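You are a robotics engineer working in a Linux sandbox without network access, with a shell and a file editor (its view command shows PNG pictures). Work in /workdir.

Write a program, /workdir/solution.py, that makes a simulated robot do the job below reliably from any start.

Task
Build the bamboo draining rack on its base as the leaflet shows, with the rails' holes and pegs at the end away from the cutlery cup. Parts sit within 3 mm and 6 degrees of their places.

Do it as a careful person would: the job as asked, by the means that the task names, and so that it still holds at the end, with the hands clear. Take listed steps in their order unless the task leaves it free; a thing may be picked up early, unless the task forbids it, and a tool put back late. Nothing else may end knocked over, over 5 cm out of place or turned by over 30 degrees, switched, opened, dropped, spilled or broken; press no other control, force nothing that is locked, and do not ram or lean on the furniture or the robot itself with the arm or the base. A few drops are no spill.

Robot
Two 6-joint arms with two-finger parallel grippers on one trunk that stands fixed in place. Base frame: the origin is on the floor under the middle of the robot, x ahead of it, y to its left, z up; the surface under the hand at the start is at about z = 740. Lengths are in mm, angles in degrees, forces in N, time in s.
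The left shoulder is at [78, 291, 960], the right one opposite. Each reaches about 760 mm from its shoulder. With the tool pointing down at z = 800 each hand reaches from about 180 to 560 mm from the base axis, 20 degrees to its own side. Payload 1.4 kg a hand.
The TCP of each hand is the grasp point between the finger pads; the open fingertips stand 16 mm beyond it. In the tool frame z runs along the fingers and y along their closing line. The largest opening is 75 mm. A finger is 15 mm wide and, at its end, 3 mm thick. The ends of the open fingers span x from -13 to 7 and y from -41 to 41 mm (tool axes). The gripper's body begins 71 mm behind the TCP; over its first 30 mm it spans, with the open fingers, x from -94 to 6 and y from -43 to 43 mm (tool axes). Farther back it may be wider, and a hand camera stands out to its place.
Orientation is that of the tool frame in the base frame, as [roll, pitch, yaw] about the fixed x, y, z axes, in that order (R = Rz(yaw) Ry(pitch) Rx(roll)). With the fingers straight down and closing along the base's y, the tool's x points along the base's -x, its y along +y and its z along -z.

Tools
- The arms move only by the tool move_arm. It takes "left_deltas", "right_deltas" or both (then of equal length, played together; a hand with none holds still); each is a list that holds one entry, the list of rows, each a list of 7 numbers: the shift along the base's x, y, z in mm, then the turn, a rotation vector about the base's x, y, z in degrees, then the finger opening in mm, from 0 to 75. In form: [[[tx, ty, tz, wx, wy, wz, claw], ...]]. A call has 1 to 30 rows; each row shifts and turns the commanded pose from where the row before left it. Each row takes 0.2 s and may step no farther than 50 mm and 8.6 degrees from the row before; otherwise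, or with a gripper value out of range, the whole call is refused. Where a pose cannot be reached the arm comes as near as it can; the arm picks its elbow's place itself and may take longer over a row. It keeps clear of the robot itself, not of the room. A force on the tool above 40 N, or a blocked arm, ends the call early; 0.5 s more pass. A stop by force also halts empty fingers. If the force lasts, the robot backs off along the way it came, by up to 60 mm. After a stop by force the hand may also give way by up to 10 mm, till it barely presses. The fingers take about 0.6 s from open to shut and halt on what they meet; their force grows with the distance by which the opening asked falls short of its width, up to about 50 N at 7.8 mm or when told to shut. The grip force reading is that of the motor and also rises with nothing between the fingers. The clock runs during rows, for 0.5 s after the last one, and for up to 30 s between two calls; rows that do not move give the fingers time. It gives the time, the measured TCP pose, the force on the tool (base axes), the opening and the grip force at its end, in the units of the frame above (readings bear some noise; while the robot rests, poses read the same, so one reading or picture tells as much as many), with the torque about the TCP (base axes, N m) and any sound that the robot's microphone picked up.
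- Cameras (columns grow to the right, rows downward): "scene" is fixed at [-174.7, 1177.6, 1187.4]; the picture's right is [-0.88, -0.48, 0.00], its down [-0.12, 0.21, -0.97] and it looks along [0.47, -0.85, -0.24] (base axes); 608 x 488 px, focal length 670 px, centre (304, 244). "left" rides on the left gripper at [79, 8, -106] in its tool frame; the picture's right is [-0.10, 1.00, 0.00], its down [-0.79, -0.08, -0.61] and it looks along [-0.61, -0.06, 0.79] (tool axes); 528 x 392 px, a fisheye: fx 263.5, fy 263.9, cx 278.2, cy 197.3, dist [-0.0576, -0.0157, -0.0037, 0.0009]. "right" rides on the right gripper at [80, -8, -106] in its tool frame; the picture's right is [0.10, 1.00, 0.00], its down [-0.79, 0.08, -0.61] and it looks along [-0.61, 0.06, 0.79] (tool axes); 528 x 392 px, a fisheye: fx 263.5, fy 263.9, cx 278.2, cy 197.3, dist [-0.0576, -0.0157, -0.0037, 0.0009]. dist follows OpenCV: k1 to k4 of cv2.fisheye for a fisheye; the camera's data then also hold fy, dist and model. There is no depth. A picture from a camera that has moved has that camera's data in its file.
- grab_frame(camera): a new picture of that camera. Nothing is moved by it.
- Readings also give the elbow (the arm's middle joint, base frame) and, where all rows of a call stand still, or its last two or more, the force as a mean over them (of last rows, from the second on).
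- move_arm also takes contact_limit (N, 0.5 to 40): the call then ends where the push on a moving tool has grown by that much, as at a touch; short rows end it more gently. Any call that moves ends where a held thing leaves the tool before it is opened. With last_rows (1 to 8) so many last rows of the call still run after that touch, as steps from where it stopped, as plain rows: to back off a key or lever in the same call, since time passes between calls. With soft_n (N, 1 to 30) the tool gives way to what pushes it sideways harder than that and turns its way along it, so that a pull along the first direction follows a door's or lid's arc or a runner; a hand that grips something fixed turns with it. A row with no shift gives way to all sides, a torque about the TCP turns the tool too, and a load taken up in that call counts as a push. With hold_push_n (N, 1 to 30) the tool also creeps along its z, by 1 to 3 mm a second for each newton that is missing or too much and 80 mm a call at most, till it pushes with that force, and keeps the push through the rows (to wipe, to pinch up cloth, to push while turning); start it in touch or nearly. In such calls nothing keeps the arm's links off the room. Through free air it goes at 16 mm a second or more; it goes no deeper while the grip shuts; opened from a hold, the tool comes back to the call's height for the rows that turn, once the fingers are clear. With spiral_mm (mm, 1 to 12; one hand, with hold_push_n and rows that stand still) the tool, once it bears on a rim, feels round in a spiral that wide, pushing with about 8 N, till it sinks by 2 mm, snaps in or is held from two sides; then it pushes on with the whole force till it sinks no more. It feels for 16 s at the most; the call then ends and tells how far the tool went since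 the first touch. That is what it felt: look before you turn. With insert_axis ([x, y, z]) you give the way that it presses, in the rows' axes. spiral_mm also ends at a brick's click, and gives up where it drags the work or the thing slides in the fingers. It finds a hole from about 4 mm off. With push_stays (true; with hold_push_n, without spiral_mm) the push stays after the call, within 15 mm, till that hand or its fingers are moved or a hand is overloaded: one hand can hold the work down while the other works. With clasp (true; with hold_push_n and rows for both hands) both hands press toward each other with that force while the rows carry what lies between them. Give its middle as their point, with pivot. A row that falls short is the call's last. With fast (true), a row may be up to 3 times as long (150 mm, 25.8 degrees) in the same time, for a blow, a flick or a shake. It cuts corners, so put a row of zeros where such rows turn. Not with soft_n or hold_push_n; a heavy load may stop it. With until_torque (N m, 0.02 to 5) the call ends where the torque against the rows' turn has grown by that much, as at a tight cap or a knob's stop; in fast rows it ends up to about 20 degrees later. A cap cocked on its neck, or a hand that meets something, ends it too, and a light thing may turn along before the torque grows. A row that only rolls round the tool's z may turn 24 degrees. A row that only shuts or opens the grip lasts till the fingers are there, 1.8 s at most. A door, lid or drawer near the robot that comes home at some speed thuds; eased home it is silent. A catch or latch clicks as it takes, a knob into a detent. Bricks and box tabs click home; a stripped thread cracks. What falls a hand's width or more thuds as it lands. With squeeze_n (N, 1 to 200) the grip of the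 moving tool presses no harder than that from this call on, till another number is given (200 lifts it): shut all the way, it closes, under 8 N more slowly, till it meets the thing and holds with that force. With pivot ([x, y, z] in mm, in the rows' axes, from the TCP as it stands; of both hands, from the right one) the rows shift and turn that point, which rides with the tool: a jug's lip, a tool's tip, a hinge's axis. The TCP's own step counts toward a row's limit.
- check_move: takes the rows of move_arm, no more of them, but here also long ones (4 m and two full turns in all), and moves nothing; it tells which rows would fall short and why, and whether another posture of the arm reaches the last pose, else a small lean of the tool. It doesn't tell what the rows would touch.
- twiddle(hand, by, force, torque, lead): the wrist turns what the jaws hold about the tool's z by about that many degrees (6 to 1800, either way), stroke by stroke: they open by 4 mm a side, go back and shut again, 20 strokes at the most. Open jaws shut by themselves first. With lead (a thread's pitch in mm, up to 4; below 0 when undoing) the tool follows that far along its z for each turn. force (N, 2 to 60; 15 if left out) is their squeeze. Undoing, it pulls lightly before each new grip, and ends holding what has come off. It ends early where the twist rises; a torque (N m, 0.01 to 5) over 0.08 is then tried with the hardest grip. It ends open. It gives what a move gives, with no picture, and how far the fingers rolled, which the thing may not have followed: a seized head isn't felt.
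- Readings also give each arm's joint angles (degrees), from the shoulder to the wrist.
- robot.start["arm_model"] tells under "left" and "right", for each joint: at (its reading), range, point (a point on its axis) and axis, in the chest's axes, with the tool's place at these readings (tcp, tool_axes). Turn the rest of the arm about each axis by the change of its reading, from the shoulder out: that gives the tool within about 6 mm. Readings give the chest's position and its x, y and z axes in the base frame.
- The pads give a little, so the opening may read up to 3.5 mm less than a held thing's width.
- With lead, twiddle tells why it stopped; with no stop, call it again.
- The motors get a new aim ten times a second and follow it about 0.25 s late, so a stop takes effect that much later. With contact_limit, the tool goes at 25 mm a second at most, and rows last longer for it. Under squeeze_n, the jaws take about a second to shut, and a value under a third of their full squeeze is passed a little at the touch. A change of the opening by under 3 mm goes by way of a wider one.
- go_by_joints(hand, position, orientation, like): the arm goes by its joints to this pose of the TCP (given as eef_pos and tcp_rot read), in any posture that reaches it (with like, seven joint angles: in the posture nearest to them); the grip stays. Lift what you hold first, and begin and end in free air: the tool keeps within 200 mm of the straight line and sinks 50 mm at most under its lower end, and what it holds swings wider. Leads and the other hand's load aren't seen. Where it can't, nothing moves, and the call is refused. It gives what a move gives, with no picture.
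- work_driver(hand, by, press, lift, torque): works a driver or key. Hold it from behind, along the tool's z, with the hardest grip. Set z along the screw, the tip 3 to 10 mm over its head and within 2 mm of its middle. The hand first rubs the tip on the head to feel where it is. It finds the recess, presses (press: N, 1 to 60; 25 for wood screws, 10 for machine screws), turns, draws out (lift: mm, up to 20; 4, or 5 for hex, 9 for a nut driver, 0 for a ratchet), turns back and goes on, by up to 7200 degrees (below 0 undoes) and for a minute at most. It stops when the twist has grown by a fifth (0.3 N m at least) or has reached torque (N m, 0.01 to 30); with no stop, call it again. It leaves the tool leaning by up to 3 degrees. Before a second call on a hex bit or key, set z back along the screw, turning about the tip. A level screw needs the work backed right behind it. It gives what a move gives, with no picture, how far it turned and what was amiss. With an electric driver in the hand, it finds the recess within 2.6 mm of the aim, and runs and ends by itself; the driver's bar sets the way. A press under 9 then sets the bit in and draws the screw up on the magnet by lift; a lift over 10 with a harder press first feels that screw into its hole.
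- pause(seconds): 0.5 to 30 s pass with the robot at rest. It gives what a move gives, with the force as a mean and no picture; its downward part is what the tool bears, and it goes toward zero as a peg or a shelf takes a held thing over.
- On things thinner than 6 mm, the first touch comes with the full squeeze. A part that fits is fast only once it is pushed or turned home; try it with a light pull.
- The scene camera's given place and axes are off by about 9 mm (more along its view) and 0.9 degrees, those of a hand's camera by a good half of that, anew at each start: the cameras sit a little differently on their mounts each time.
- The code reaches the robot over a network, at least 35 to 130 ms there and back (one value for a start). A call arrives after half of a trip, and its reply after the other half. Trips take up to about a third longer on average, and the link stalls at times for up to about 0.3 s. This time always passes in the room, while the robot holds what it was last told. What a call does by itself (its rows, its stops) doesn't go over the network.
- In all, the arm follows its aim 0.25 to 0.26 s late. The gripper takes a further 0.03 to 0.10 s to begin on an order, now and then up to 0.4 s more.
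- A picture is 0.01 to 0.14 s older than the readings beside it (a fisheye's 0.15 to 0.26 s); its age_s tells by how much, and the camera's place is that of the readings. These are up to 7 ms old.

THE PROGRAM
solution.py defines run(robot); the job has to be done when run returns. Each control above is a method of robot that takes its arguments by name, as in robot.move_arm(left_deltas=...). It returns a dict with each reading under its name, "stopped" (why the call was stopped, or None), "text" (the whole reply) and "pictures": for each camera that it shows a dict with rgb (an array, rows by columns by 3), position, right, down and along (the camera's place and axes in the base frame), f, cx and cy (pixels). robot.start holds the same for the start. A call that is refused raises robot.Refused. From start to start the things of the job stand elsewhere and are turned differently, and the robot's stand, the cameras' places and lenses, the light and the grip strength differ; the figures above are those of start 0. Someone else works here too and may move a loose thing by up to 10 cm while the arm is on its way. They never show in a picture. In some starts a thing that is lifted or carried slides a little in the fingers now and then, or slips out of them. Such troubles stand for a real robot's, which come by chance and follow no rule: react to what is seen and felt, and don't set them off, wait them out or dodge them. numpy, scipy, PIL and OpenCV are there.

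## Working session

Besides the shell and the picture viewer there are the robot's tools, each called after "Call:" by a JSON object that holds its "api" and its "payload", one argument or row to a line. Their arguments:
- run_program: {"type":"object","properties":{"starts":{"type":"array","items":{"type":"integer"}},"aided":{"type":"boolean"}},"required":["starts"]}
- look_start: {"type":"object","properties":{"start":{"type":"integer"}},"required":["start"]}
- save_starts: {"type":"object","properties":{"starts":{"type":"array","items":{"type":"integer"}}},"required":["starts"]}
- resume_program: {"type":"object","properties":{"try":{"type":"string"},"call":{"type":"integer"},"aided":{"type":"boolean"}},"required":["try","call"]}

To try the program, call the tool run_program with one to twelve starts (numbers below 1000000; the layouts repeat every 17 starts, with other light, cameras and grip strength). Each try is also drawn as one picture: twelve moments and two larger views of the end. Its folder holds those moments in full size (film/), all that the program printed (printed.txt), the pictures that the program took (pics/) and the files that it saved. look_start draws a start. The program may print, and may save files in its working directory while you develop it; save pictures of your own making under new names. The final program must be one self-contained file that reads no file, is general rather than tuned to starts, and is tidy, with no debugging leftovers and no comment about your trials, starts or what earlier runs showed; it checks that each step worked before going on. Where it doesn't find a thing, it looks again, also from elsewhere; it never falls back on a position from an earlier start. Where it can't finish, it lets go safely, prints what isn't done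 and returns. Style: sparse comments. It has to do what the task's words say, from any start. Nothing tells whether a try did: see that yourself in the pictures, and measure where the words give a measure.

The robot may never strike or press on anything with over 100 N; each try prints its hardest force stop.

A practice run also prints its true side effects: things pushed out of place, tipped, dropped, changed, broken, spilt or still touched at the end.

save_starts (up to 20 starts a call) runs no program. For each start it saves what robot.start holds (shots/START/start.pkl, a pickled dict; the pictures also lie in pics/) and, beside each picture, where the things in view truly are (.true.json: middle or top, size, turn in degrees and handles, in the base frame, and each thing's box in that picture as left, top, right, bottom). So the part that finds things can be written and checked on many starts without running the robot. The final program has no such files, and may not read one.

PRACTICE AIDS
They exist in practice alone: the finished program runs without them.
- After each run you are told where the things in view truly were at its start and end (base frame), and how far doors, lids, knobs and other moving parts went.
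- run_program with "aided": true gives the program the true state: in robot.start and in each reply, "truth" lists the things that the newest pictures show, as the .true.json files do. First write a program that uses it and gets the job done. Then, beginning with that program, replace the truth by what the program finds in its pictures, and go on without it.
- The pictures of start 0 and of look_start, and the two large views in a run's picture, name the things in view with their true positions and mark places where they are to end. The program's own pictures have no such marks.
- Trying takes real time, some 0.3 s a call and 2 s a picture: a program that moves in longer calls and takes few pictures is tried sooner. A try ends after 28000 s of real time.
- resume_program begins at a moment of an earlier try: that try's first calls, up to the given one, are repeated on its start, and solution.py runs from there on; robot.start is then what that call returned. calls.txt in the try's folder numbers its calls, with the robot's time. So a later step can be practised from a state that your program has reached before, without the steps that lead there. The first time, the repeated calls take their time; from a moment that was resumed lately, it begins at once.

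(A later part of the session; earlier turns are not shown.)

```bash
cd /workdir && cat > nt.sh <<'E'
#!/bin/sh
for d in runs/$1*; do echo; echo "== $d"; sed -E 's/ +/ /g; s/\[ /[/g; s/ \]/]/g; s/-?0\. /0 /g; s/-0([, ])/0\1/g; s/^(@[0-9]+) [0-9]+s/\1/; s/([lr]) t(-?[0-9]+) y-?[0-9]+/\1\2/g; s/ end piece/E/; s/(f|n)(ar|ear) peg /\1p/; s/(f|n)(ar|ear) rail/\1R/' $d/notes.txt | cut -c1-${2:-260} | tr '\n' ' ' | sed 's/TROUBLE/\nTROUBLE/g'; done; echo
E
./nt.sh 013
```

```text
== runs/013_start0
stock 8 missing []  @24 leftE 12 l20>l20 *-1,0 ok0.6  @44 rightE 62.4 r19>r20  
TROUBLE 51 no free way for the right arm stock 4 missing []  @61 *0,-1 ok0.8  @74 nR 20 l0>l0 GRIP2 85 [0.3 2.8 -0.1] *-1,1 ok0.7  @93 fR 20 l10>l9 GRIP2 104 [0.6 3.9 -0.3] *-1,2 ok0.8  @112 fp1 12 l40>l40 *1,-2 *0,0 ok0.7  @135 fp2 12 l49>l49 GRIP2 150 [-0.3 -1.3 -2.5] *0,-1 ok0.8  @158 fp3 12 l59>l60 *-1,-1 ok0.7  @180 np1 12 l59>l59 *0,-1 ok0.8  @200 np2 12 r39>r40 *1,2 *-2,0 ok0.7  @221 np3 12 r29>r30 GRIP2 232 [-2.4 -1.6 0.7] *-1,0 *-2,1 *-2,0 ok0.7  @246 cup 2.3 r20>r19 *0,1 ok0.7  @265 divider 3 r39>r39 *-1,-1 ok0.7 stock 2 missing []  OPEN: []  
== runs/013_start29
stock 8 missing []  @24 rightE 62.4 r0>r0 *0,-1 ok0.7  @43 leftE 12 r-49>r-16>l63>l30 *-1,1 ok0.6  @75 nR 20 l0>l0 *0,0 ok0.7  @94 fR 20 l30>l29 *-1,1 ok0.8  @114 fp1 12 r39>r39 *1,1 *2,-2 ok0.8  @135 fp2 12 r39>r40 *2,-1 *1,-1 *1,-1 *0,1 *1,0 *-1,0 ok0.8  @168 fp3 12 r29>r30 *1,0 *-1,-1 ok0.7  @192 np1 12 r29>r29 *1,1 *0,0 ok0.7  @214 np2 12 r29>r29 *1,0 *0,0 ok0.6  @237 np3 12 r19>r20 *0,0 *1,-1 ok0.7  @259 cup 52 r10>r9 *1,-1 ok0.7  @279 divider 3 r20>r19 *0,-1 ok0.7 stock 2 missing []  OPEN: []  
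== runs/013_start39
stock 8 missing []  @24 rightE 62.4 r0>r0 *-2,1 ok0.7  @43 leftE 62.4 r39>r39 *1,0 *2,-1 ok0.8  @65 nR 20 l0>l0  
TROUBLE 80 the left hand missed the rail stock 4 missing []  @90 nR 20 l0>l0  
TROUBLE 101 the left hand missed the rail stock 4 missing ['rail'] stock 12 missing ['rail']  @129 fR 20 l-19>l-19 *-3,0 *-1,0 *0,1 ok0.7  @161  
TROUBLE 161 no rail was found stock 4 missing ['rail', 'divider'] stock 12 missing []  @190 nR 32 l0>l-32>r19>r9 GRIP1 213 [0.8 1.2 0.6] *0,-2 ok0.6  @220 fp1 12 l19>l20 *-1,-1 ok0.7  @239 fp2 12 l30>l30 *0,-1 ok0.8  @259 fp3 12 l30>l30 GRIP2 270 [-1.6 -2. -0.4] *-1,-1 ok0.7  @278 np1 12 l40>l39 *0,-1 ok0.8  @297 np2 12 l40>l39 *0,-1 ok0.8  @319 np3 12 r19>r20 *1,0 ok0.7  @338 cup 52 r0>r0 *0,-1 *0,0 ok0.7  @359 divider 3 r19>r19 *-1,0 ok0.7 stock 2 missing ['divider']  @384  
TROUBLE 384 no divider was found stock 4 missing ['divider'] stock 12 missing ['divider']  @410  
TROUBLE 410 no divider was found  
== runs/013_start42
stock 8 missing []  @24 rightE 12 r0>r0 *1,-1 ok0.6  @42 leftE 17.2 r36>r39 *1,0 *1,1 *1,0 ok0.8  @71 nR 20 l0>l0 *-2,-1 ok0.6  @90 fR 20 l20>l20 *0,2 ok0.7  @109 fp1 12 l49>l50 *1,1 *-1,-1 ok0.7  @130 fp2 12 r39>r40 *4,1 *0,-2 ok0.7  @153 fp3 12 r39>r40 *0,1 *3,3 *0,1 *0,0 *0,-1 ok0.7  @183 np1 12 r39>r39 *2,-1 ok0.6  @203 np2 12 r29>r30 *1,1 *0,-1 ok0.6  @226 np3 12 r19>r19 *-1,0 ok0.7  @245 cup 52 r10>r10 *-6,-5 *4,4 *3,3 *1,1 ok0.7  @273 divider 3 r30>r29 GRIP2 286 [2. -0.5 0.3] *-1,1 ok0.7 stock 2 missing []  OPEN: []  
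```

```bash
cd /workdir && ls . m dev && wc -l m/* && cat build.sh nt.sh
```

```text
.:
acc.py
ba.py
build.sh
cal1.py
dev
dev2.py
eb.py
fing.py
geo.py
loc2.pkl
m
mv.py
notes.txt
nt.sh
old
ortho.py
pics
pk.py
runs
shots
sl.py
solution.py
src
start0
t10.py
t11.py
t12.py
t13.py
t14.py
t15.py
t16.py
t4.py
t5.py
t6.py
t7.py
t8.py
t9.py
tg.py
tg2.py
tr.py
util.py
v
vm.py
vw.py

dev:
ed.py
full.py
hooks.py
lib.py
probe1.py
survey1.py

m:
00_head.py
10_kin.py
20_shape.py
30_kit.py
40_view.py
45_find.py
50_arm.py
60_grasp.py
70_cell.py
75_plan.py
80_work.py
   42 m/00_head.py
  112 m/10_kin.py
  117 m/20_shape.py
   77 m/30_kit.py
  248 m/40_view.py
  149 m/45_find.py
  208 m/50_arm.py
   83 m/60_grasp.py
  249 m/70_cell.py
  110 m/75_plan.py
  191 m/80_work.py
 1586 total
#!/bin/sh
cat m/*.py "$@" > solution.py
#!/bin/sh
for d in runs/$1*; do echo; echo "== $d"; sed -E 's/ +/ /g; s/\[ /[/g; s/ \]/]/g; s/-?0\. /0 /g; s/-0([, ])/0\1/g; s/^(@[0-9]+) [0-9]+s/\1/; s/([lr]) t(-?[0-9]+) y-?[0-9]+/\1\2/g; s/ end piece/E/; s/(f|n)(ar|ear) peg /\1p/; s/(f|n)(ar|ear) rail/\1R/' $d/notes.txt | cut -c1-${2:-260} | tr '\n' ' ' | sed 's/TROUBLE/\nTROUBLE/g'; done; echo
```

```bash
cd /workdir && cat m/00_head.py m/10_kin.py m/20_shape.py m/30_kit.py
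```

```text
"""Builds the bamboo draining rack. Poses are 4 x 4 matrices in mm and degrees, in the parts board's frame:
its origin is on the floor under the place of the base, and the holders of the small parts lie toward -y."""
import itertools

import cv2
import numpy as np
from scipy import ndimage
from scipy.linalg import block_diag
from scipy.spatial import ConvexHull
from scipy.spatial.transform import Rotation

HANDS = ("left", "right")
SIDE = {"left": 1.0, "right": -1.0}
Q_MIN = np.array([-148.0, -88.0, 15.0, -88.0, 2.0, -118.0])
Q_MAX = np.array([173.0, 118.0, 175.0, 88.0, 178.0, 118.0])
STICTION = np.array([0.22, 0.92, 0.52, 0.53, 0.42, 0.42])
OPEN = 75.0
TABLE, BOARD, FLOOR = 740.0, 752.0, 756.0

# Tone of a face that looks up, its change on an upright face, and the spread.
PAINT = {
    "other": ((-0.7, 0.09, 0.1), (0, 0, 0), (1.0, 0.15, 0.2)),
    "table": ((-0.6, 0.24, 0.38), (-0.35, 0.02, 0.0), (0.4, 0.06, 0.11)),
    "board": ((-0.2, 0.01, 0.01), (-0.65, 0.08, 0.12), (0.35, 0.05, 0.07)),
    "base": ((-0.7, -0.13, -0.05), (-0.75, -0.04, 0), (0.4, 0.07, 0.06)),
    "shade": ((-1.1, -0.15, -0.05), (0, 0, 0), (0.45, 0.06, 0.06)),
    "inside": ((-0.7, 0.03, 0.07), (0, 0, 0), (0.5, 0.05, 0.07)),
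    "bamboo": ((-0.23, 0.17, 0.35), (-0.6, 0.05, 0.1), (0.3, 0.06, 0.11)),
    "hole": ((-1.6, 0.3, 0.55), (0, 0, 0), (0.6, 0.13, 0.3)),
    "block": ((-0.45, 0.18, 0.28), (-0.45, 0.02, 0.05), (0.3, 0.06, 0.1)),
    "peg": ((-0.8, 0.32, 0.32), (-0.5, 0.08, 0.17), (0.33, 0.08, 0.14)),
    "cup": ((-0.07, 0.01, 0.01), (-0.4, 0.04, 0.07), (0.35, 0.06, 0.09)),
    "divider": ((-0.7, -0.36, -0.04), (-0.3, 0, 0), (0.3, 0.16, 0.08)),
    "hand": ((-1.6, 0.03, 0.0), (0, 0, 0), (0.5, 0.08, 0.1)),
}
PAINTS = list(PAINT)
TONE, SHADE, SPREAD = (np.array([v[i] for v in PAINT.values()], np.float32) for i in range(3))
SHADOW = np.float32((0.5, -0.03, -0.06))
FIELD = 61.0
GAMMA = 2.2
CHROMA = 4.0
FAIR_FIT, GOOD_FIT = 0.36, 0.55


# ---------------------------------------------------------------- poses and kinematics

def rx(a):
    c, s = np.cos(np.radians(a)), np.sin(np.radians(a))
    return np.array([[1, 0, 0], [0, c, -s], [0, s, c]])


def ry(a):
    c, s = np.cos(np.radians(a)), np.sin(np.radians(a))
    return np.array([[c, 0, s], [0, 1, 0], [-s, 0, c]])


def rz(a):
    c, s = np.cos(np.radians(a)), np.sin(np.radians(a))
    return np.array([[c, -s, 0], [s, c, 0], [0, 0, 1]])


def pose(p=(0, 0, 0), R=None):
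    T = np.eye(4)
    T[:3, 3] = p
    if R is not None:
        T[:3, :3] = R
    return T


def inv(T):
    return pose(-T[:3, :3].T @ T[:3, 3], T[:3, :3].T)


def apply(T, P):
    return np.asarray(P, float) @ T[:3, :3].T + T[:3, 3]


def unit(v):
    v = np.asarray(v, float)
    return v / np.maximum(np.linalg.norm(v, axis=-1, keepdims=True), 1e-12)


def rotvec(R):
    return Rotation.from_matrix(R[:3, :3]).as_rotvec(degrees=True)


def rotmat(w):
    return cv2.Rodrigues(np.radians(np.asarray(w, float)))[0]


def shifted(T, d):
    return pose(T[:3, 3] + d, T[:3, :3])


def raised(T, dz):
    return shifted(T, np.array([0, 0, dz]))


def bearing(v):
    return np.degrees(np.arctan2(v[1], v[0]))


def chain(hand, q):
    """Tool pose, and a point and the axis of each joint."""
    s = SIDE[hand]
    p1 = np.array([60.0, 300.0 * s, 960.0])
    A = rz(-s * q[0])
    pitch = A[:, 1]
    p2 = p1 + 20.0 * A[:, 0]
    A = A @ ry(q[1])
    p3 = p2 + 264.0 * A[:, 2]
    A = A @ ry(q[2])
    p4 = p3 + A @ (-60.0, 0.0, 245.0)
    A = A @ ry(q[3])
    p5 = p4 + 74.0 * A[:, 2]
    side = -s * A[:, 0]
    A = A @ rx(-s * (q[4] - 90.0)) @ rz(-s * q[5])
    T = pose(p5 + A @ (44.0, 0.0, 166.3), A)
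    return T, np.array([p1, p2, p3, p4, p5, p5]), np.array([(0, 0, -s), pitch, pitch, pitch, side, -s * A[:, 2]])


def fk(hand, q):
    return chain(hand, q)[0]


def ik(hand, T):
    """Joint angles for a tool pose, whatever their limits; None if it is too far."""
    s = SIDE[hand]
    w = T[:3, 3] - T[:3, :3] @ (44.0, 0.0, 166.3) - (60.0, 300.0 * s, 960.0)
    turn = bearing(w)
    B = rz(-turn) @ T[:3, :3]
    phi = np.arctan2(B[0, 2], B[2, 2]) % (2 * np.pi)
    q5 = 90.0 + s * np.degrees(np.arcsin(np.clip(B[1, 2], -1, 1)))
    q6 = -s * np.degrees(np.arctan2(B[1, 0], B[1, 1]))
    r = np.hypot(w[0], w[1]) - 20.0 - 74.0 * np.sin(phi)
    z = w[2] - 74.0 * np.cos(phi)
    upper, fore = 264.0, np.hypot(60.0, 245.0)
    c = (r * r + z * z - upper ** 2 - fore ** 2) / (2 * upper * fore)
    if abs(c) > 1:
        return None
    bend = np.arccos(c)
    q2 = np.degrees(np.arctan2(r, z) - np.arctan2(fore * np.sin(bend), upper + fore * c))
    q3 = np.degrees(bend + np.arctan2(60.0, 245.0))
    return np.array([-s * turn, q2, q3, np.degrees(phi) - q2 - q3, q5, q6])


def slack(q):
    """Degrees left to the nearest joint limit."""
    return -99.0 if q is None else float(min((q - Q_MIN).min(), (Q_MAX - q).min()))


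def tool(p, yaw=0.0, tilt=0.0, roll=0.0):
    """Fingers down, camera looking along yaw; tilt swings the fingers away from the camera."""
    return pose(p, rz(yaw) @ rx(roll) @ ry(180.0 - tilt))


# ---------------------------------------------------------------- shapes

def box(x0, x1, y0, y1, z0, z1):
    return np.array([(x, y, z) for x in (x0, x1) for y in (y0, y1) for z in (z0, z1)], float)


def cylinder(x, y, r, z0, z1, n=20):
    a = np.arange(n) * 2 * np.pi / n
    r = r * 2 / (1 + np.cos(np.pi / n))
    return np.array([(x + r * np.cos(t), y + r * np.sin(t), z) for t in a for z in (z0, z1)])


def walls(x, y, a, b, section):
    """Four walls round an opening of half-sizes a and b; section lists (outward, z) corners."""
    t = max(o for o, _ in section)
    return [np.array([(x + e * (a + t), y + s * (b + o), z) if long else (x + s * (a + o), y + e * (b + t), z)
                      for e in (-1, 1) for o, z in section]) for s in (-1, 1) for long in (True, False)]


class Shape:
    """Convex solids, each with a paint, and sample points along their edges."""

    def __init__(self, solids, step=4.0, keep=None):
        planes, self.first, paints, rows = [], [], [], []
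        for paint, corners in solids:
            hull = ConvexHull(corners)
            eq = hull.equations
            own = eq[np.unique(eq.round(4), axis=0, return_index=True)[1]]
            self.first.append(len(planes))
            planes += list(own)
            paints.append(PAINTS.index(paint))
            for i, tri in enumerate(hull.simplices):
                for k, j in enumerate(hull.neighbors[i]):
                    if j > i and eq[i, :3] @ eq[j, :3] < 0.9999:
                        a, b = corners[np.delete(tri, k)]
                        length = np.linalg.norm(b - a)
                        n = max(1, int(round(length / step)), 3 * (length > 8))
                        rows += [[*(a + (b - a) * (m + 0.5) / n), *unit(b - a), *eq[i, :3], *eq[j, :3],
                                  length / n, len(paints) - 1] for m in range(n)]
        self.planes = np.array(planes, np.float32)
        self.paints = np.array(paints)
        self.owner = np.searchsorted(self.first, np.arange(len(planes)), "right") - 1
        corners = np.vstack([c for _, c in solids])
        self.lo, self.hi = corners.min(0), corners.max(0)
        self.middle, self.half = (self.lo + self.hi) / 2, (self.hi - self.lo) / 2
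        rows = np.array(rows)
        self.points, self.solid = rows[:, :3], rows[:, 13].astype(int)
        P, n1, n2 = rows[:, :3], rows[:, 6:9], rows[:, 9:12]
        ok = np.minimum(self.distance(P + 0.3 * n1 - 0.1 * n2), self.distance(P + 0.3 * n2 - 0.1 * n1)) > 0
        ok |= self.paints[self.solid] == PAINTS.index("hole")
        if keep:
            ok &= keep(P)
        self.edges = rows[ok]

    def distance(self, P):
        d = np.asarray(P, np.float32) @ self.planes[:, :3].T + self.planes[:, 3]
        return np.maximum.reduceat(d, self.first, axis=1).min(1)

    def nearest(self, P, enough):
        P = P[(np.abs(P - self.middle) < self.half + max(enough, 0)).all(1)]
        return min(enough, self.distance(P).min()) if len(P) else enough

    def cast(self, o, d):
        """For rays from o: which of them hit, how far, and the paint and normal there."""
        with np.errstate(divide="ignore", invalid="ignore"):
            a, b = (self.lo - o) / d, (self.hi - o) / d
            far = np.maximum(a, b).min(1)
            idx = np.flatnonzero((np.minimum(a, b).max(1) <= far) & (far > 0))
            den = d[idx].astype(np.float32) @ self.planes[:, :3].T
            t = -(self.planes[:, :3] @ o + self.planes[:, 3]).astype(np.float32) / den
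        entry = np.where(den < 0, t, -np.inf)
        if not len(idx):
            return idx, np.zeros(0), np.zeros(0, int), np.zeros((0, 3))
        t_in = np.maximum.reduceat(entry, self.first, axis=1)
        t_out = np.minimum.reduceat(np.where(den >= 0, t, np.inf), self.first, axis=1)
        t_in[~((t_in < t_out) & (t_in > 0))] = np.inf
        solid, depth = t_in.argmin(1), t_in.min(1)
        hit = np.isfinite(depth)
        face = np.where(self.owner == solid[hit, None], entry[hit], -np.inf).argmax(1)
        return idx[hit], depth[hit], self.paints[solid[hit]], self.planes[face, :3]


class Body:
    def __init__(self, kind, shape, T, doubt=None):
        self.kind, self.shape, self.T, self.doubt = kind, shape, T, doubt
        self.place, self.shown = None, 0.0


def cast(bodies, origin, rays):
    """Depth, body number, paint and upward share of the normal where each ray ends."""
    n = len(rays)
    depth, who, paint, up = np.full(n, np.inf), np.full(n, -1), np.zeros(n, int), np.zeros(n)
    for k, body in enumerate(bodies):
        R = body.T[:3, :3]
        idx, t, p, normal = body.shape.cast((origin - body.T[:3, 3]) @ R, rays @ R)
        m = t < depth[idx]
        idx = idx[m]
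        depth[idx], who[idx], paint[idx], up[idx] = t[m], k, p[m], normal[m] @ R[2]
    return depth, who, paint, up


def gap(ours, theirs, enough):
    """The least distance between two groups of bodies, or enough if it is more."""
    if not theirs:
        return enough
    back = np.linalg.inv([b.T for b in theirs])
    middle, half = np.array([b.shape.middle for b in theirs]), np.array([b.shape.half for b in theirs])
    for a in ours:
        T = back @ a.T
        apart = (np.abs(T[:, :3, :3] @ a.shape.middle + T[:, :3, 3] - middle) - half
                 - np.abs(T[:, :3, :3]) @ a.shape.half).max(1)
        for k in np.flatnonzero(apart < enough):
            enough = theirs[k].shape.nearest(apply(T[k], a.shape.points), enough)
            enough = a.shape.nearest(apply(inv(T[k]), theirs[k].shape.points), enough)
    return enough


# ---------------------------------------------------------------- the kit and the hands

def chamfered(z):
    return [(0, FLOOR + 0.2), (2.7, FLOOR + 0.2), (2.7, z), (0.7, z - 1.9)]


def tube(a, b, thick, z0, z1):
    return [box(*span, z0, z1) for s in (-1, 1) for span in ((-a, a, s * b, s * (b + thick)), (s * a, s * (a + thick), -b, b))]


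def painted(paint, *solids):
    return [(paint, corners) for corners in solids]


SHAPES = {
    "end piece": Shape(painted("bamboo", box(-70, 70, -6, 6, -22.5, 10.5), *(
        box(a, b, -6, 6, 10.5, 22.5) for a, b in ((-70, -52.8), (-31.2, 31.2), (52.8, 70))))),
    "rail": Shape(painted("bamboo", box(-140, 140, -10, 10, -8, 16), *(
        box(a, b, -10, 10, -16, -8) for a, b in ((-140, -131.8), (-118.2, 118.2), (131.8, 140))))
        + painted("hole", *(cylinder(x, 0, 6.5, 10, 16.02) for x in (0, -45, -90))),
        keep=lambda P: (np.abs(P[:, 1]) > 9) | (P[:, 2] > 15.9) | (np.abs(P[:, 0]) > 110)),
    "peg": Shape(painted("peg", cylinder(0, 0, 6, -42.5, 42.5)), 6),
    "cup": Shape(painted("cup", box(-32.5, 32.5, -23.5, 23.5, -42.5, -41), *tube(32.5, 23.5, 2.3, -42, 42.5))
                 + painted("inside", box(-32, 32, -23, 23, -42, -40), *tube(32.4, 23.4, 0.05, -42, 42.4)),
                 keep=lambda P: (np.abs(P) < (30, 21, 41.5)).any(1)),
    "divider": Shape(painted("divider", np.array([(s * x, y, z) for s in (-1, 1) for y in (-1.5, 1.5)
                                                  for x, z in ((22.5, -52.5), (22.5, 39.5), (12, 52.5))]))),
}
FIXTURES = {
    "base": Shape(painted("base", box(-77.5, 77.5, -108, 108, BOARD, FLOOR - 0.2),
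                          *walls(0, 0, 84.7, 147.2, [(-1, BOARD + 2), (2.7, BOARD + 3), (2.7, FLOOR + 10.3), (-1, FLOOR)]),
                          *walls(0, 125, 71.1, 7.1, chamfered(FLOOR + 12.5)),
                          *walls(0, -125, 71.1, 7.1, chamfered(FLOOR + 12.5)),
                          *walls(0, -68, 27, 36, chamfered(FLOOR + 10.5)))
                  + painted("shade", box(-84.7, 84.7, -147.2, 147.2, BOARD, FLOOR - 0.3)),
                  6, lambda P: (np.abs(P[:, 0]) < 76) | (np.abs(P[:, 1]) < 138)),
    "board": Shape(painted("board", box(-170, 130, -370, 370, TABLE, BOARD)), 8),
    "block": Shape(painted("block", box(25.5, 120.5, -325.3, -185.3, BOARD, BOARD + 18)), 5),
    "cheeks": Shape(painted("block", *(box(x, x + 5.6, -350, -300, BOARD, BOARD + 18) for x in (-42.8, -32.8))), 5),
    "table": Shape(painted("table", box(-209, 600, -625, 625, TABLE - 30, TABLE)),
                   15, lambda P: (P[:, 2] > TABLE - 1) & (P[:, 0] < 150)),
    "leaflet": Shape(painted("other", np.array([(x + lean, y, z) for lean, z in ((0, TABLE), (140, TABLE + 270))
                                                for x in (150, 300) for y in (-280, 300)])), 20, lambda P: P[:, 2] < 0),
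}
HOLDERS = {
    "peg": [pose((x, y, BOARD + 42.5)) for x in (45, 100) for y in (-205, -255, -305)],
    "divider": [pose((-35, -325, BOARD + 52.5), rz(90))],
}


def finger(s):
    def section(z, thick):
        a = 16 - z
        return [(x, s * y, z) for x in (6.14 + 0.0126 * a, -6.1 - 0.884 * a) for y in (0.047 * a, thick)]
    knee = section(-11.3, 7.5)
    return Shape(painted("hand", np.array(section(15.5, 3.05) + knee),
                         np.array(knee + section(-50.8, 23.2) + section(-62.1, 23.5)),
                         box(-94, -50, s * 3, s * 23, -62, -52)),
                 3, lambda P: (P[:, 2] > -38) | (P[:, 0] > 0) & (np.abs(P[:, 1]) > 20))


FINGERS = {s: finger(s) for s in (-1, 1)}
PALM = Shape(painted("hand", box(-94, 7, -48, 48, -101, -69), box(-94, -5, -48, 48, -69, -60),
                     cylinder(-44, 0, 33, -200, -101, 8)), 8)
CAMERA = Shape(painted("hand", box(-14, 80, -14, 14, -126, -110), np.array(
    [(88 + x, y, z - 118) for x, z in ((21, 0), (0, 21), (-21, 0), (0, -21)) for y in (-22, 22)])), 8)
LINKS = [Shape(painted("hand", corners), 20) for corners in (
    box(-42, 42, -45, 45, -40, 304), box(-65, 40, -38, 38, -40, 290), box(-72, 35, -38, 38, -35, 106))]
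STAND = Shape(painted("hand", box(-160, 162, -435, 435, 800, 862), cylinder(-60, 0, 35, 860, 1500, 8),
                      *(cylinder(60, y, 55, 860, 1000, 8) for y in (-300, 300))), 20)


def gripper(T, width):
    return [Body("finger", FINGERS[s], T @ pose((0, s * width / 2, 0))) for s in (-1, 1)] + [
        Body("palm", PALM, T), Body("camera", CAMERA, T)]
```

```bash
cd /workdir && cat m/40_view.py m/45_find.py
```

```text
# ---------------------------------------------------------------- pictures

def tones(rgb):
    """Log brightness, redness and yellowness."""
    v = np.log(np.maximum(rgb, 0) + np.float32(0.08 ** GAMMA)) / np.float32(GAMMA)
    r, g, b = v[..., 0], v[..., 1], v[..., 2]
    return np.stack([0.3 * r + 0.55 * g + 0.15 * b, r - g, g - b], -1)


def sample(image, u):
    flat = np.asarray(u, np.float32).reshape(-1, 2)
    padded = np.zeros((-(-len(flat) // 1024) * 1024 or 1024, 2), np.float32)
    padded[:len(flat)] = flat
    out = cv2.remap(image, padded.reshape(-1, 1024, 2), None, cv2.INTER_LINEAR)
    return out.reshape(-1, *image.shape[2:])[:len(flat)].reshape(*np.shape(u)[:-1], *image.shape[2:])


class Lens:
    def __init__(self, pic):
        self.f = np.array([pic["f"], pic["fy"]])
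        self.c = np.array([pic["cx"], pic["cy"]])
        self.k = np.array(pic["dist"], float)
        h, w = pic["rgb"].shape[:2]
        grid = np.stack(np.meshgrid(np.arange(w), np.arange(h)), -1)
        self.inside = self.rays(grid)[..., 2] > np.cos(np.radians(FIELD))

    def gain(self, t):
        k, t2 = self.k, t * t
        return 1 + t2 * (k[0] + t2 * (k[1] + t2 * (k[2] + t2 * k[3])))

    def project(self, X):
        r = np.hypot(X[..., 0], X[..., 1]) + 1e-9
        t = np.minimum(np.arctan2(r, X[..., 2]), 1.45)
        return X[..., :2] * (t * self.gain(t) / r)[..., None] * self.f + self.c

    def rays(self, u):
        m = (np.asarray(u, float) - self.c) / self.f
        d = np.linalg.norm(m, axis=-1) + 1e-9
        t = d
        for _ in range(20):
            t = np.minimum(d / self.gain(t), 1.45)
        return np.concatenate([m * (np.sin(t) / d)[..., None], np.cos(t)[..., None]], -1)


class View:
    """One picture, and the pose T of its camera."""

    def __init__(self, rgb, lens, T, white):
        self.lens, self.T, self.doubt, self.fit = lens, T, None, 0.0
        self.rgb = cv2.GaussianBlur((rgb / white).astype(np.float32) ** GAMMA, (0, 0), 0.6)
        self.free = lens.inside.astype(np.uint8)

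    def without(self, bodies):
        """The free part of the picture that these bodies don't cover."""
        free = self.free.copy()
        for body in bodies:
            X = apply(inv(self.T) @ body.T, body.shape.points)
            for k in np.unique(body.shape.solid[X[:, 2] > 0]):
                hull = cv2.convexHull(self.lens.project(X[(body.shape.solid == k) & (X[:, 2] > 0)]).astype(np.int32))
                cv2.fillConvexPoly(free, hull, 0)
                cv2.polylines(free, [hull], True, 0, 5)
        return free

    def balance(self):
        """Scale the colours so that the board is white."""
        u = self.pixels(plane(-160, 120, -360, 360, BOARD, 8.0))
        colours = sample(self.rgb, u)[self.sees(u)]
        light, red, yellow = tones(colours).T
        colours = colours[(light > -0.6) & (np.abs(red) < 0.06) & (np.abs(yellow) < 0.12)]
        if len(colours) > 60:
            self.rgb /= np.median(colours[colours[:, 1] >= np.median(colours[:, 1])], 0)

    def pixels(self, P):
        return self.lens.project(apply(inv(self.T), P))

    def sees(self, u):
        return sample(self.free, u) > 0

    def outline(self, wanted, bodies):
        """The edge samples of the wanted bodies that should show, with the tones on both sides."""
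        eye, parts = self.T[:3, 3], []
        for body in wanted:
            e, R = body.shape.edges, body.T[:3, :3]
            to_eye = (eye - body.T[:3, 3]) @ R - e[:, :3]
            f1, f2 = (to_eye * e[:, 6:9]).sum(1) > 0, (to_eye * e[:, 9:12]).sum(1) > 0
            crease = f1 & f2 & ((e[:, 6:9] * e[:, 9:12]).sum(1) < 0.88)
            m = ((f1 != f2) | crease) & self.sees(self.pixels(apply(body.T, e[:, :3])))
            parts.append(np.c_[e[m, :3], apply(body.T, e[m, :3]), e[m, 3:6] @ R.T, e[m, 12], crease[m],
                               np.full(m.sum(), bodies.index(body)), (e[m, 6:9] + e[m, 9:12]) @ R.T])
        e = np.vstack(parts)
        ray = e[:, 3:6] - eye
        dist = np.linalg.norm(ray, axis=1)
        ray /= dist[:, None]
        across = np.cross(e[:, 6:9], ray)
        length = np.linalg.norm(across, axis=1) * e[:, 9] / dist * self.lens.f[0]
        across = unit(across)
        off = across * 1.6 / self.lens.f[0]
        hits = cast(bodies, eye, np.vstack([ray - off, ray + off, unit(e[:, 3:6] + 0.05 * e[:, 12:15] - eye)]))
        depth, who, paint, up = (a.reshape(3, -1)[:2] for a in hits)
        own = who == e[:, 11]
        ok = (hits[0].reshape(3, -1)[2] > dist - 1) & (own | (depth > 0.98 * dist)).all(0)
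        ok &= np.where(e[:, 10] > 0, own.all(0), own.any(0))
        tone = TONE[paint] + SHADE[paint] * (1 - np.clip(1.55 * up, 0, 1))[..., None]
        ok &= (paint[0] != paint[1]) | (np.abs(tone[0, :, 0] - tone[1, :, 0]) > 0.12)
        ok &= length > 0.25
        return dict(local=e[ok, :3], P=e[ok, 3:6], across=across[ok] * dist[ok, None], body=e[ok, 11].astype(int),
                    paint=paint[:, ok], tone=tone[:, ok], weight=np.minimum(length[ok] / 5.0, 1.0))

    def match(self, wanted, bodies, reach, strict=0.25):
        """Add to each edge sample the likely edges of the picture, up to reach pixels to either side."""
        m = self.outline(wanted, bodies)
        u = self.pixels(m["P"])
        ray = unit(m["P"] - self.T[:3, 3])
        along = unit(self.pixels(m["P"] + 1e-3 * np.cross(ray, m["across"])) - u)
        n = np.c_[-along[:, 1], along[:, 0]]
        n *= np.sign(((self.pixels(m["P"] + 1e-3 * m["across"]) - u) * n).sum(1))[:, None]
        step = 0.5 if reach < 7 else 1.0
        pad, one = int(2 / step), int(1 / step)
        s = np.arange(-int(reach / step) - pad, int(reach / step) + pad + 1) * step
        line = u[:, None] + s[:, None] * n[:, None]
        rgb = sum(sample(self.rgb, line + k * along[:, None]) for k in (-1.2, 0, 1.2)) / 3
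        clear = self.sees(line)
        tone = tones(rgb)
        a, b = tone[:, :-2 * pad], tone[:, 2 * pad:]
        g = (rgb[:, 2 * one:] - rgb[:, :-2 * one])[:, pad - one - 1:len(s) - pad - one + 1]
        mean = unit(rgb[:, 2 * one:] + rgb[:, :-2 * one])[:, pad - one - 1:len(s) - pad - one + 1]
        power = (g * g).sum(-1)
        slope = np.sqrt(power + CHROMA * np.maximum(power - (g * mean).sum(-1) ** 2, 0))
        left, mid, right = slope[:, :-2], slope[:, 1:-1], slope[:, 2:]
        spread = SPREAD[m["paint"]][:, :, None]
        da, db = a - m["tone"][0][:, None], b - m["tone"][1][:, None]
        unknown = (m["paint"] == 0).any(0)[:, None]
        misfit = np.where(unknown, 0, np.minimum(((da - db)[..., 0] / 0.4) ** 2, 2))
        for d, wide in zip((da, db), spread):
            shadow = np.minimum(d[..., :1], 0)
            misfit += (((d - shadow * SHADOW) / wide) ** 2).sum(-1)
        seen, expected = (a - b) * (1, 2.5, 1.5), ((m["tone"][0] - m["tone"][1]) * (1, 2.5, 1.5))[:, None]
        either = unknown | (np.linalg.norm(expected, axis=-1) < 0.2)
        contrast = np.maximum(np.linalg.norm(seen, axis=-1) * np.where(either, 1, 0.25), (seen * unit(expected)).sum(-1))
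        like = np.exp(-strict * misfit) * np.clip((contrast - 0.05) / 0.2, 0, 1)
        like *= (mid > left) & (mid >= right) & clear[:, :-2 * pad] & clear[:, 2 * pad:]
        like *= mid > 0.6 * ndimage.maximum_filter1d(mid, 2 * int(2.5 / step) + 1, axis=1)
        place = s[pad:-pad] + step * np.clip(0.5 * (right - left) / np.maximum(2 * mid - left - right, 1e-9), -1, 1)
        best = np.argsort(-like, axis=1)[:, :3]
        m.update(view=self, bodies=bodies, n=n, like=np.take_along_axis(like, best, 1),
                 at=np.take_along_axis(place, best, 1) + (u * n).sum(1)[:, None])
        return m


def pull(m, sigma):
    """Per edge sample: its place, the pixels it has to move, the pixels it moves per mm, and the trust."""
    view = m["view"]
    P = np.empty_like(m["local"])
    for k in np.unique(m["body"]):
        P[m["body"] == k] = apply(m["bodies"][k].T, m["local"][m["body"] == k])
    u = (view.pixels(P + np.vstack([np.zeros(3), 0.05 * np.eye(3)])[:, None]) * m["n"]).sum(-1)
    gap = m["at"] - u[0][:, None]
    w = m["like"] * np.exp(-0.5 * (gap / sigma) ** 2)
    total = w.sum(1)
    return P, (w * gap).sum(1) / (total + 1e-12), (u[1:] - u[0]).T / 0.05, total / (total + 0.08)


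def nudged(T, d):
    return pose(T[:3, 3] + d[:3], rotmat(d[3:]) @ T[:3, :3])


def offset(T, T0):
    return np.r_[T[:3, 3] - T0[:3, 3], rotvec(T[:3, :3] @ T0[:3, :3].T)]


def lever(P, centre, slope):
    return np.c_[slope, np.radians(np.cross(P - centre, slope))]


def agreement(matches, body=None):
    """How much of the expected outline, of one body or of all, is found, and how much is expected."""
    found, expected = 0.0, 1e-9
    for m in matches:
        weight = m["weight"] * (m["body"] == m["bodies"].index(body) if body else 1)
        found, expected = found + pull(m, 1.0)[3] @ weight, expected + weight.sum()
    return found, expected


def align(movers, views, wanted, bodies, reach, strict=0.25):
    """Move views and bodies, each within its doubt, till the wanted outlines lie on the pictures' edges."""
    starts, stiffness = [mover.T for mover in movers], np.linalg.inv(block_diag(*(mover.doubt for mover in movers)))
    while True:
        matches = [view.match(wanted, bodies, reach, strict) for view in views]
        for sigma in np.maximum(reach * np.array([0.45, 0.33, 0.25]), 1.0):
            H, b = stiffness.copy(), -stiffness @ np.hstack([offset(mover.T, T) for mover, T in zip(movers, starts)])
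            for m in matches:
                P, miss, slope, trust = pull(m, sigma)
                signs = [m["body"][:, None] == bodies.index(mover) if mover in bodies else -1 * (mover is m["view"])
                         for mover in movers]
                J = np.hstack([sign * lever(P, mover.T[:3, 3], slope) for mover, sign in zip(movers, signs)])
                w = 0.5 * trust * m["weight"] / sigma
                H += J.T @ (J * w[:, None])
                b += J.T @ (w * miss)
            for mover, step in zip(movers, np.linalg.solve(H, b).reshape(-1, 6)):
                mover.T = nudged(mover.T, step)
        if reach <= 3:
            break
        reach = max(3, 0.5 * reach)
    doubt = np.linalg.inv(H)
    for k, mover in enumerate(movers):
        mover.doubt = doubt[6 * k:6 * k + 6, 6 * k:6 * k + 6]
    return matches


def spread(*sigmas):
    return np.diag(np.square(sigmas).astype(float))


def whiteness(rgb):
    colours = rgb[::3, ::3].reshape(-1, 3).astype(float)
    least = colours.min(1)
    low, high = np.percentile(least, (90, 98))
    return np.median(colours[(least >= low) & (least <= high)], 0)


def plane(x0, x1, y0, y1, z, step):
    x, y = np.meshgrid(np.arange(x0, x1 + 1e-6, step), np.arange(y0, y1 + 1e-6, step))
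    return np.stack([x, y, np.full_like(x, z)], -1)


def find_board(views):
    """Score and rough pose of the dark base on its white board."""
    grid = plane(-200, 1100, -860, 860, FLOOR, 8.0)
    maps, count = np.zeros((*grid.shape[:2], 2), np.float32), np.zeros(grid.shape[:2], np.float32)
    for view in views:
        u = view.pixels(grid)
        light, red, yellow = np.moveaxis(tones(sample(view.rgb, u)), -1, 0)
        dark = (red < -0.055) & (light < -0.15)
        white = (light > -0.35) & (np.abs(yellow) < 0.1) & ~dark
        maps += (np.stack([dark, white], -1) - 0.5) * view.sees(u)[..., None]
        count += view.sees(u)
    maps /= np.maximum(count, 1)[..., None]
    local, best = plane(-416, 416, -416, 416, 0, 8.0), (-np.inf, None)
    for yaw in range(-60, 61, 3):
        base, board = ((np.abs(local @ rz(yaw) - s.middle) < s.half)[..., :2].all(-1)
                       for s in (FIXTURES["base"], FIXTURES["board"]))
        stencil = np.stack([2.0 * base, board & ~base], -1).astype(np.float32)
        _, score, _, (i, j) = cv2.minMaxLoc(cv2.matchTemplate(maps, stencil, cv2.TM_CCORR))
        if score / stencil.sum() > best[0]:
            best = score / stencil.sum(), pose((*(grid[j, i, :2] + 416), 0), rz(yaw))
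    return best


# ---------------------------------------------------------------- finding parts

RESTS = {"end piece": (np.eye(3), rx(90)), "rail": (np.eye(3), rx(90)), "peg": (ry(90), np.eye(3)),
         "cup": (np.eye(3), rx(90), ry(90)), "divider": (rx(90),)}
FLIPS = (np.eye(3), rx(180), rz(180), ry(180))


def likeness(kind, view):
    """Per pixel, from 0 to 1: has it the colour of this kind of part?"""
    light, red, yellow = np.moveaxis(tones(cv2.GaussianBlur(view.rgb, (0, 0), 1.0)), -1, 0)
    if kind == "peg":
        margins = (red - 0.2) / 0.08, (1.35 * red - yellow) / 0.05, (yellow - 0.5 * red) / 0.05
    elif kind == "divider":
        off_base = view.without([Body("base", FIXTURES["base"], np.eye(4))])
        margins = (0.12 * off_base - 0.24 - red) / 0.08,
    elif kind == "cup":
        off_board = view.without([Body("board", FIXTURES["board"], np.eye(4))])
        margins = (0.16 - red) / 0.05, (red + 0.04) / 0.03, (0.26 - yellow) / 0.08, off_board - (0.1 + light) / 0.6
    else:
        margins = (yellow - 0.17) / 0.1, (yellow - 1.8 * red) / 0.06
    return np.clip(0.5 + np.min(margins, 0), 0, 1).astype(np.float32)


def coverage(part, views, bodies):
    """The share of the part's visible surface that has its colour."""
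    P = apply(part.T, part.shape.middle + 0.7 * (part.shape.points - part.shape.middle))
    alike, seen = 0.0, 1e-9
    for view in views:
        u = view.pixels(P)
        shows = view.sees(u) & (cast(bodies, view.T[:3, 3], unit(P - view.T[:3, 3]))[1] == bodies.index(part))
        area = shows * cv2.contourArea(cv2.convexHull(u.astype(np.float32)))
        alike, seen = alike + sample(likeness(part.kind, view), u) @ area, seen + area.sum()
    return alike / seen


def guesses(kind, views, bodies, area, count):
    """Poses at rest that fill the room which has the part's colour in every view."""
    step, heights = 4.0, np.arange(TABLE + 2, TABLE + 150, 4.0)
    grid = plane(*area, 0, step)
    pictures = [(view, np.dstack([likeness(kind, view), view.without([b for b in bodies if b.kind in SHAPES])]))
                for view in views]
    room = np.zeros((*grid.shape[:2], len(heights)), np.float32)
    for k, z in enumerate(heights):
        like, seen = np.moveaxis([sample(maps, view.pixels(grid + (0, 0, z))) for view, maps in pictures], -1, 0)
        seen = seen > 0.99
        room[..., k] = (0.7 * np.where(seen, like, 1).min(0) * seen.any(0)
                        + 0.3 * (like * seen).sum(0) / np.maximum(seen.sum(0), 2))
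    above = np.array([0.0, 0.0, 3e4])
    rays = unit(grid.reshape(-1, 3) + (0, 0, BOARD) - above)
    ground = np.maximum(above[2] + cast(bodies, above, rays)[0] * rays[:, 2], TABLE).reshape(grid.shape[:2])
    low, high = ndimage.minimum_filter(ground, 3), ndimage.maximum_filter(ground, 17)

    def filled(P):
        cells = (P - (area[0], area[2], heights[0])) / step
        return ndimage.map_coordinates(room, np.moveaxis(cells[..., [1, 0, 2]], -1, 0), order=0, mode="nearest")

    chosen = []
    for rest in RESTS[kind]:
        half = np.abs(rest @ SHAPES[kind].half)
        core, shell = (np.array(list(itertools.product(*(np.linspace(-h, h, 2 + int(h / 14)) for h in size))))
                       for size in (np.maximum(half - 4, 0), half + 8))
        shell = shell[(np.abs(shell[:, :2]) > half[:2] + 7).any(1)]
        shell[:, 2] = np.clip(shell[:, 2], -half[2] / 2, half[2])
        spots = np.unique(np.vstack([np.c_[grid.reshape(-1, 3)[:, :2], np.round(z.ravel()) + half[2]]
                                     for z in (low, high, (low + high) / 2)]), axis=0)
        fill = filled(spots[:, None] + np.outer((-0.6, 0, 0.6), (0, 0, half[2]))).mean(1)
        spots, found = spots[np.argsort(-fill)[:min(2500, (fill > 0.3).sum())]], []
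        for yaw in np.arange(0, 180, np.clip(400 / half[:2].max(), 3, 45)):
            inner, outer = (filled(spots[:, None] + P @ rz(yaw).T).mean(1) for P in (core, shell))
            score = inner - 0.8 * outer
            found += [(score[k], pose(spots[k], rz(yaw) @ rest)) for k in np.argsort(-score)[:40] if score[k] > 0.15]
        most = len(chosen) + count
        for _, T in sorted(found, key=lambda f: -f[0]):
            if len(chosen) < most and not any(np.linalg.norm(T[:3, 3] - U[:3, 3]) < 12 and
                                              np.abs((T[:3, :3] * U[:3, :3]).sum(0)).min() > 0.96 for U in chosen):
                chosen.append(T)
    return chosen


def rims(views, area):
    """Poses of upright cups whose rims lie on bright lines of the pictures."""
    half, local, found = SHAPES["cup"].half, plane(-48, 48, -48, 48, 0, 2.0), []
    for ground in (BOARD, TABLE):
        grid, lines, count = plane(*area, ground + 2 * half[2], 2.0), 0, 0
        for view in views:
            u = view.pixels(grid)
            light, seen = tones(sample(view.rgb, u))[..., 0], ndimage.minimum_filter(view.sees(u), 5)
            lines, count = lines + np.minimum(light - ndimage.grey_opening(light, 5), 0.25) * seen, count + seen
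        lines, best = np.pad(lines / np.maximum(count, 2), 24).astype(np.float32), (-np.inf, None)
        for yaw in range(0, 180, 6):
            outward = (np.abs(local @ rz(yaw)) - half)[..., :2].max(-1) + 1.2
            stencil = np.exp(-(outward / 2) ** 2) - 0.4 * np.exp(-(outward / 5) ** 2)
            _, score, _, (i, j) = cv2.minMaxLoc(cv2.matchTemplate(lines, stencil.astype(np.float32), cv2.TM_CCORR))
            if score > best[0]:
                best = score, pose((*grid[j, i, :2], ground + half[2]), rz(yaw))
        found.append(best[1])
    return found


def merit(part, views, bodies, reach, share=0.42):
    """Fit the part to the views; above zero if it has its colour and more than this share of its outline."""
    found, part.shown = agreement(align([part], views, [part], bodies, reach))
    part.fit = found / part.shown, part.shown, coverage(part, views, bodies)
    return found - share * (part.shown + 5) if coverage(part, views, bodies) > 0.4 else -part.shown


def nearest_views(views, T, count=3):
    def worth(view):
        P = apply(T, box(-30, 30, -10, 10, -10, 10))
        return view.sees(view.pixels(P)).mean() / np.linalg.norm(T[:3, 3] - view.T[:3, 3])
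    return sorted(views, key=worth)[-count:]


def settle(part, size, within=2.5):
    """Put a part that lies nearly flat on the table or the board quite flat on it, and set its doubt."""
    k = np.abs(part.T[2, :3]).argmax()
    up = part.T[:3, k] * np.sign(part.T[2, k])
    above = min((part.T[2, 3] - part.shape.half[k] - z for z in (TABLE, BOARD)), key=abs)
    lean = np.abs(np.delete(part.T[2, :3] * np.maximum(part.shape.half, 15), k)).max()
    if part.kind in HOLDERS and k == 2:
        part.doubt = spread(0.5 * size, 0.5 * size, 0.3 * size, size, size, 0.5 * size)
    elif part.kind == "peg":
        part.doubt = spread(size, size, 0.2 * size, 0.3 * size, 0.3 * size, size)
    elif max(abs(above), lean) > within:
        part.doubt = spread(size, size, 0.4 * size, *[0.6 * size] * 3)
    else:
        part.T = nudged(part.T, np.r_[0, 0, -above, np.degrees(np.cross(up, (0, 0, 1)))])
        part.doubt = spread(size, size, 0.2, 0.2, 0.2, 0.6 * size)
    return part


def seek(kind, views, bodies, hints, area):
    """The best match for one more part of this kind, or None."""
    def tried(T, doubt, reach, bonus=0):
        part = Body(kind, SHAPES[kind], T, doubt)
        score = merit(part, nearest_views(views, T), bodies + [part], reach) + 4 * part.T[2, 2] - 4
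        free = gap([part], bodies, 0) > -4 and all(np.linalg.norm(offset(part.T, b.T)[:3]) > 8 for b in bodies if b.kind == kind)
        return (score * (1 + bonus) if free else -np.inf), part

    tries = [tried(T, spread(7, 7, 4, 3, 3, 6), 16) for T in guesses(kind, views, bodies, area, 3) + hints]
    tries += [tried(T, spread(3, 3, 1, 1, 1, 3), 6) for T in (rims(views, area) if kind == "cup" else ())]
    for _, part in sorted(tries, key=lambda t: -t[0])[:2]:
        for flip in FLIPS[:4 if kind == "rail" else 2]:
            flat = settle(Body(kind, part.shape, part.T @ pose(R=flip)), 4, 16)
            tries += [tried(part.T @ pose(R=flip), spread(3, 3, 3, 3, 3, 3), 6), tried(flat.T, flat.doubt, 8, 0.15)]
    score, part = max(tries, key=lambda t: t[0], default=(0, None))
    return part if score > 0 else None
```

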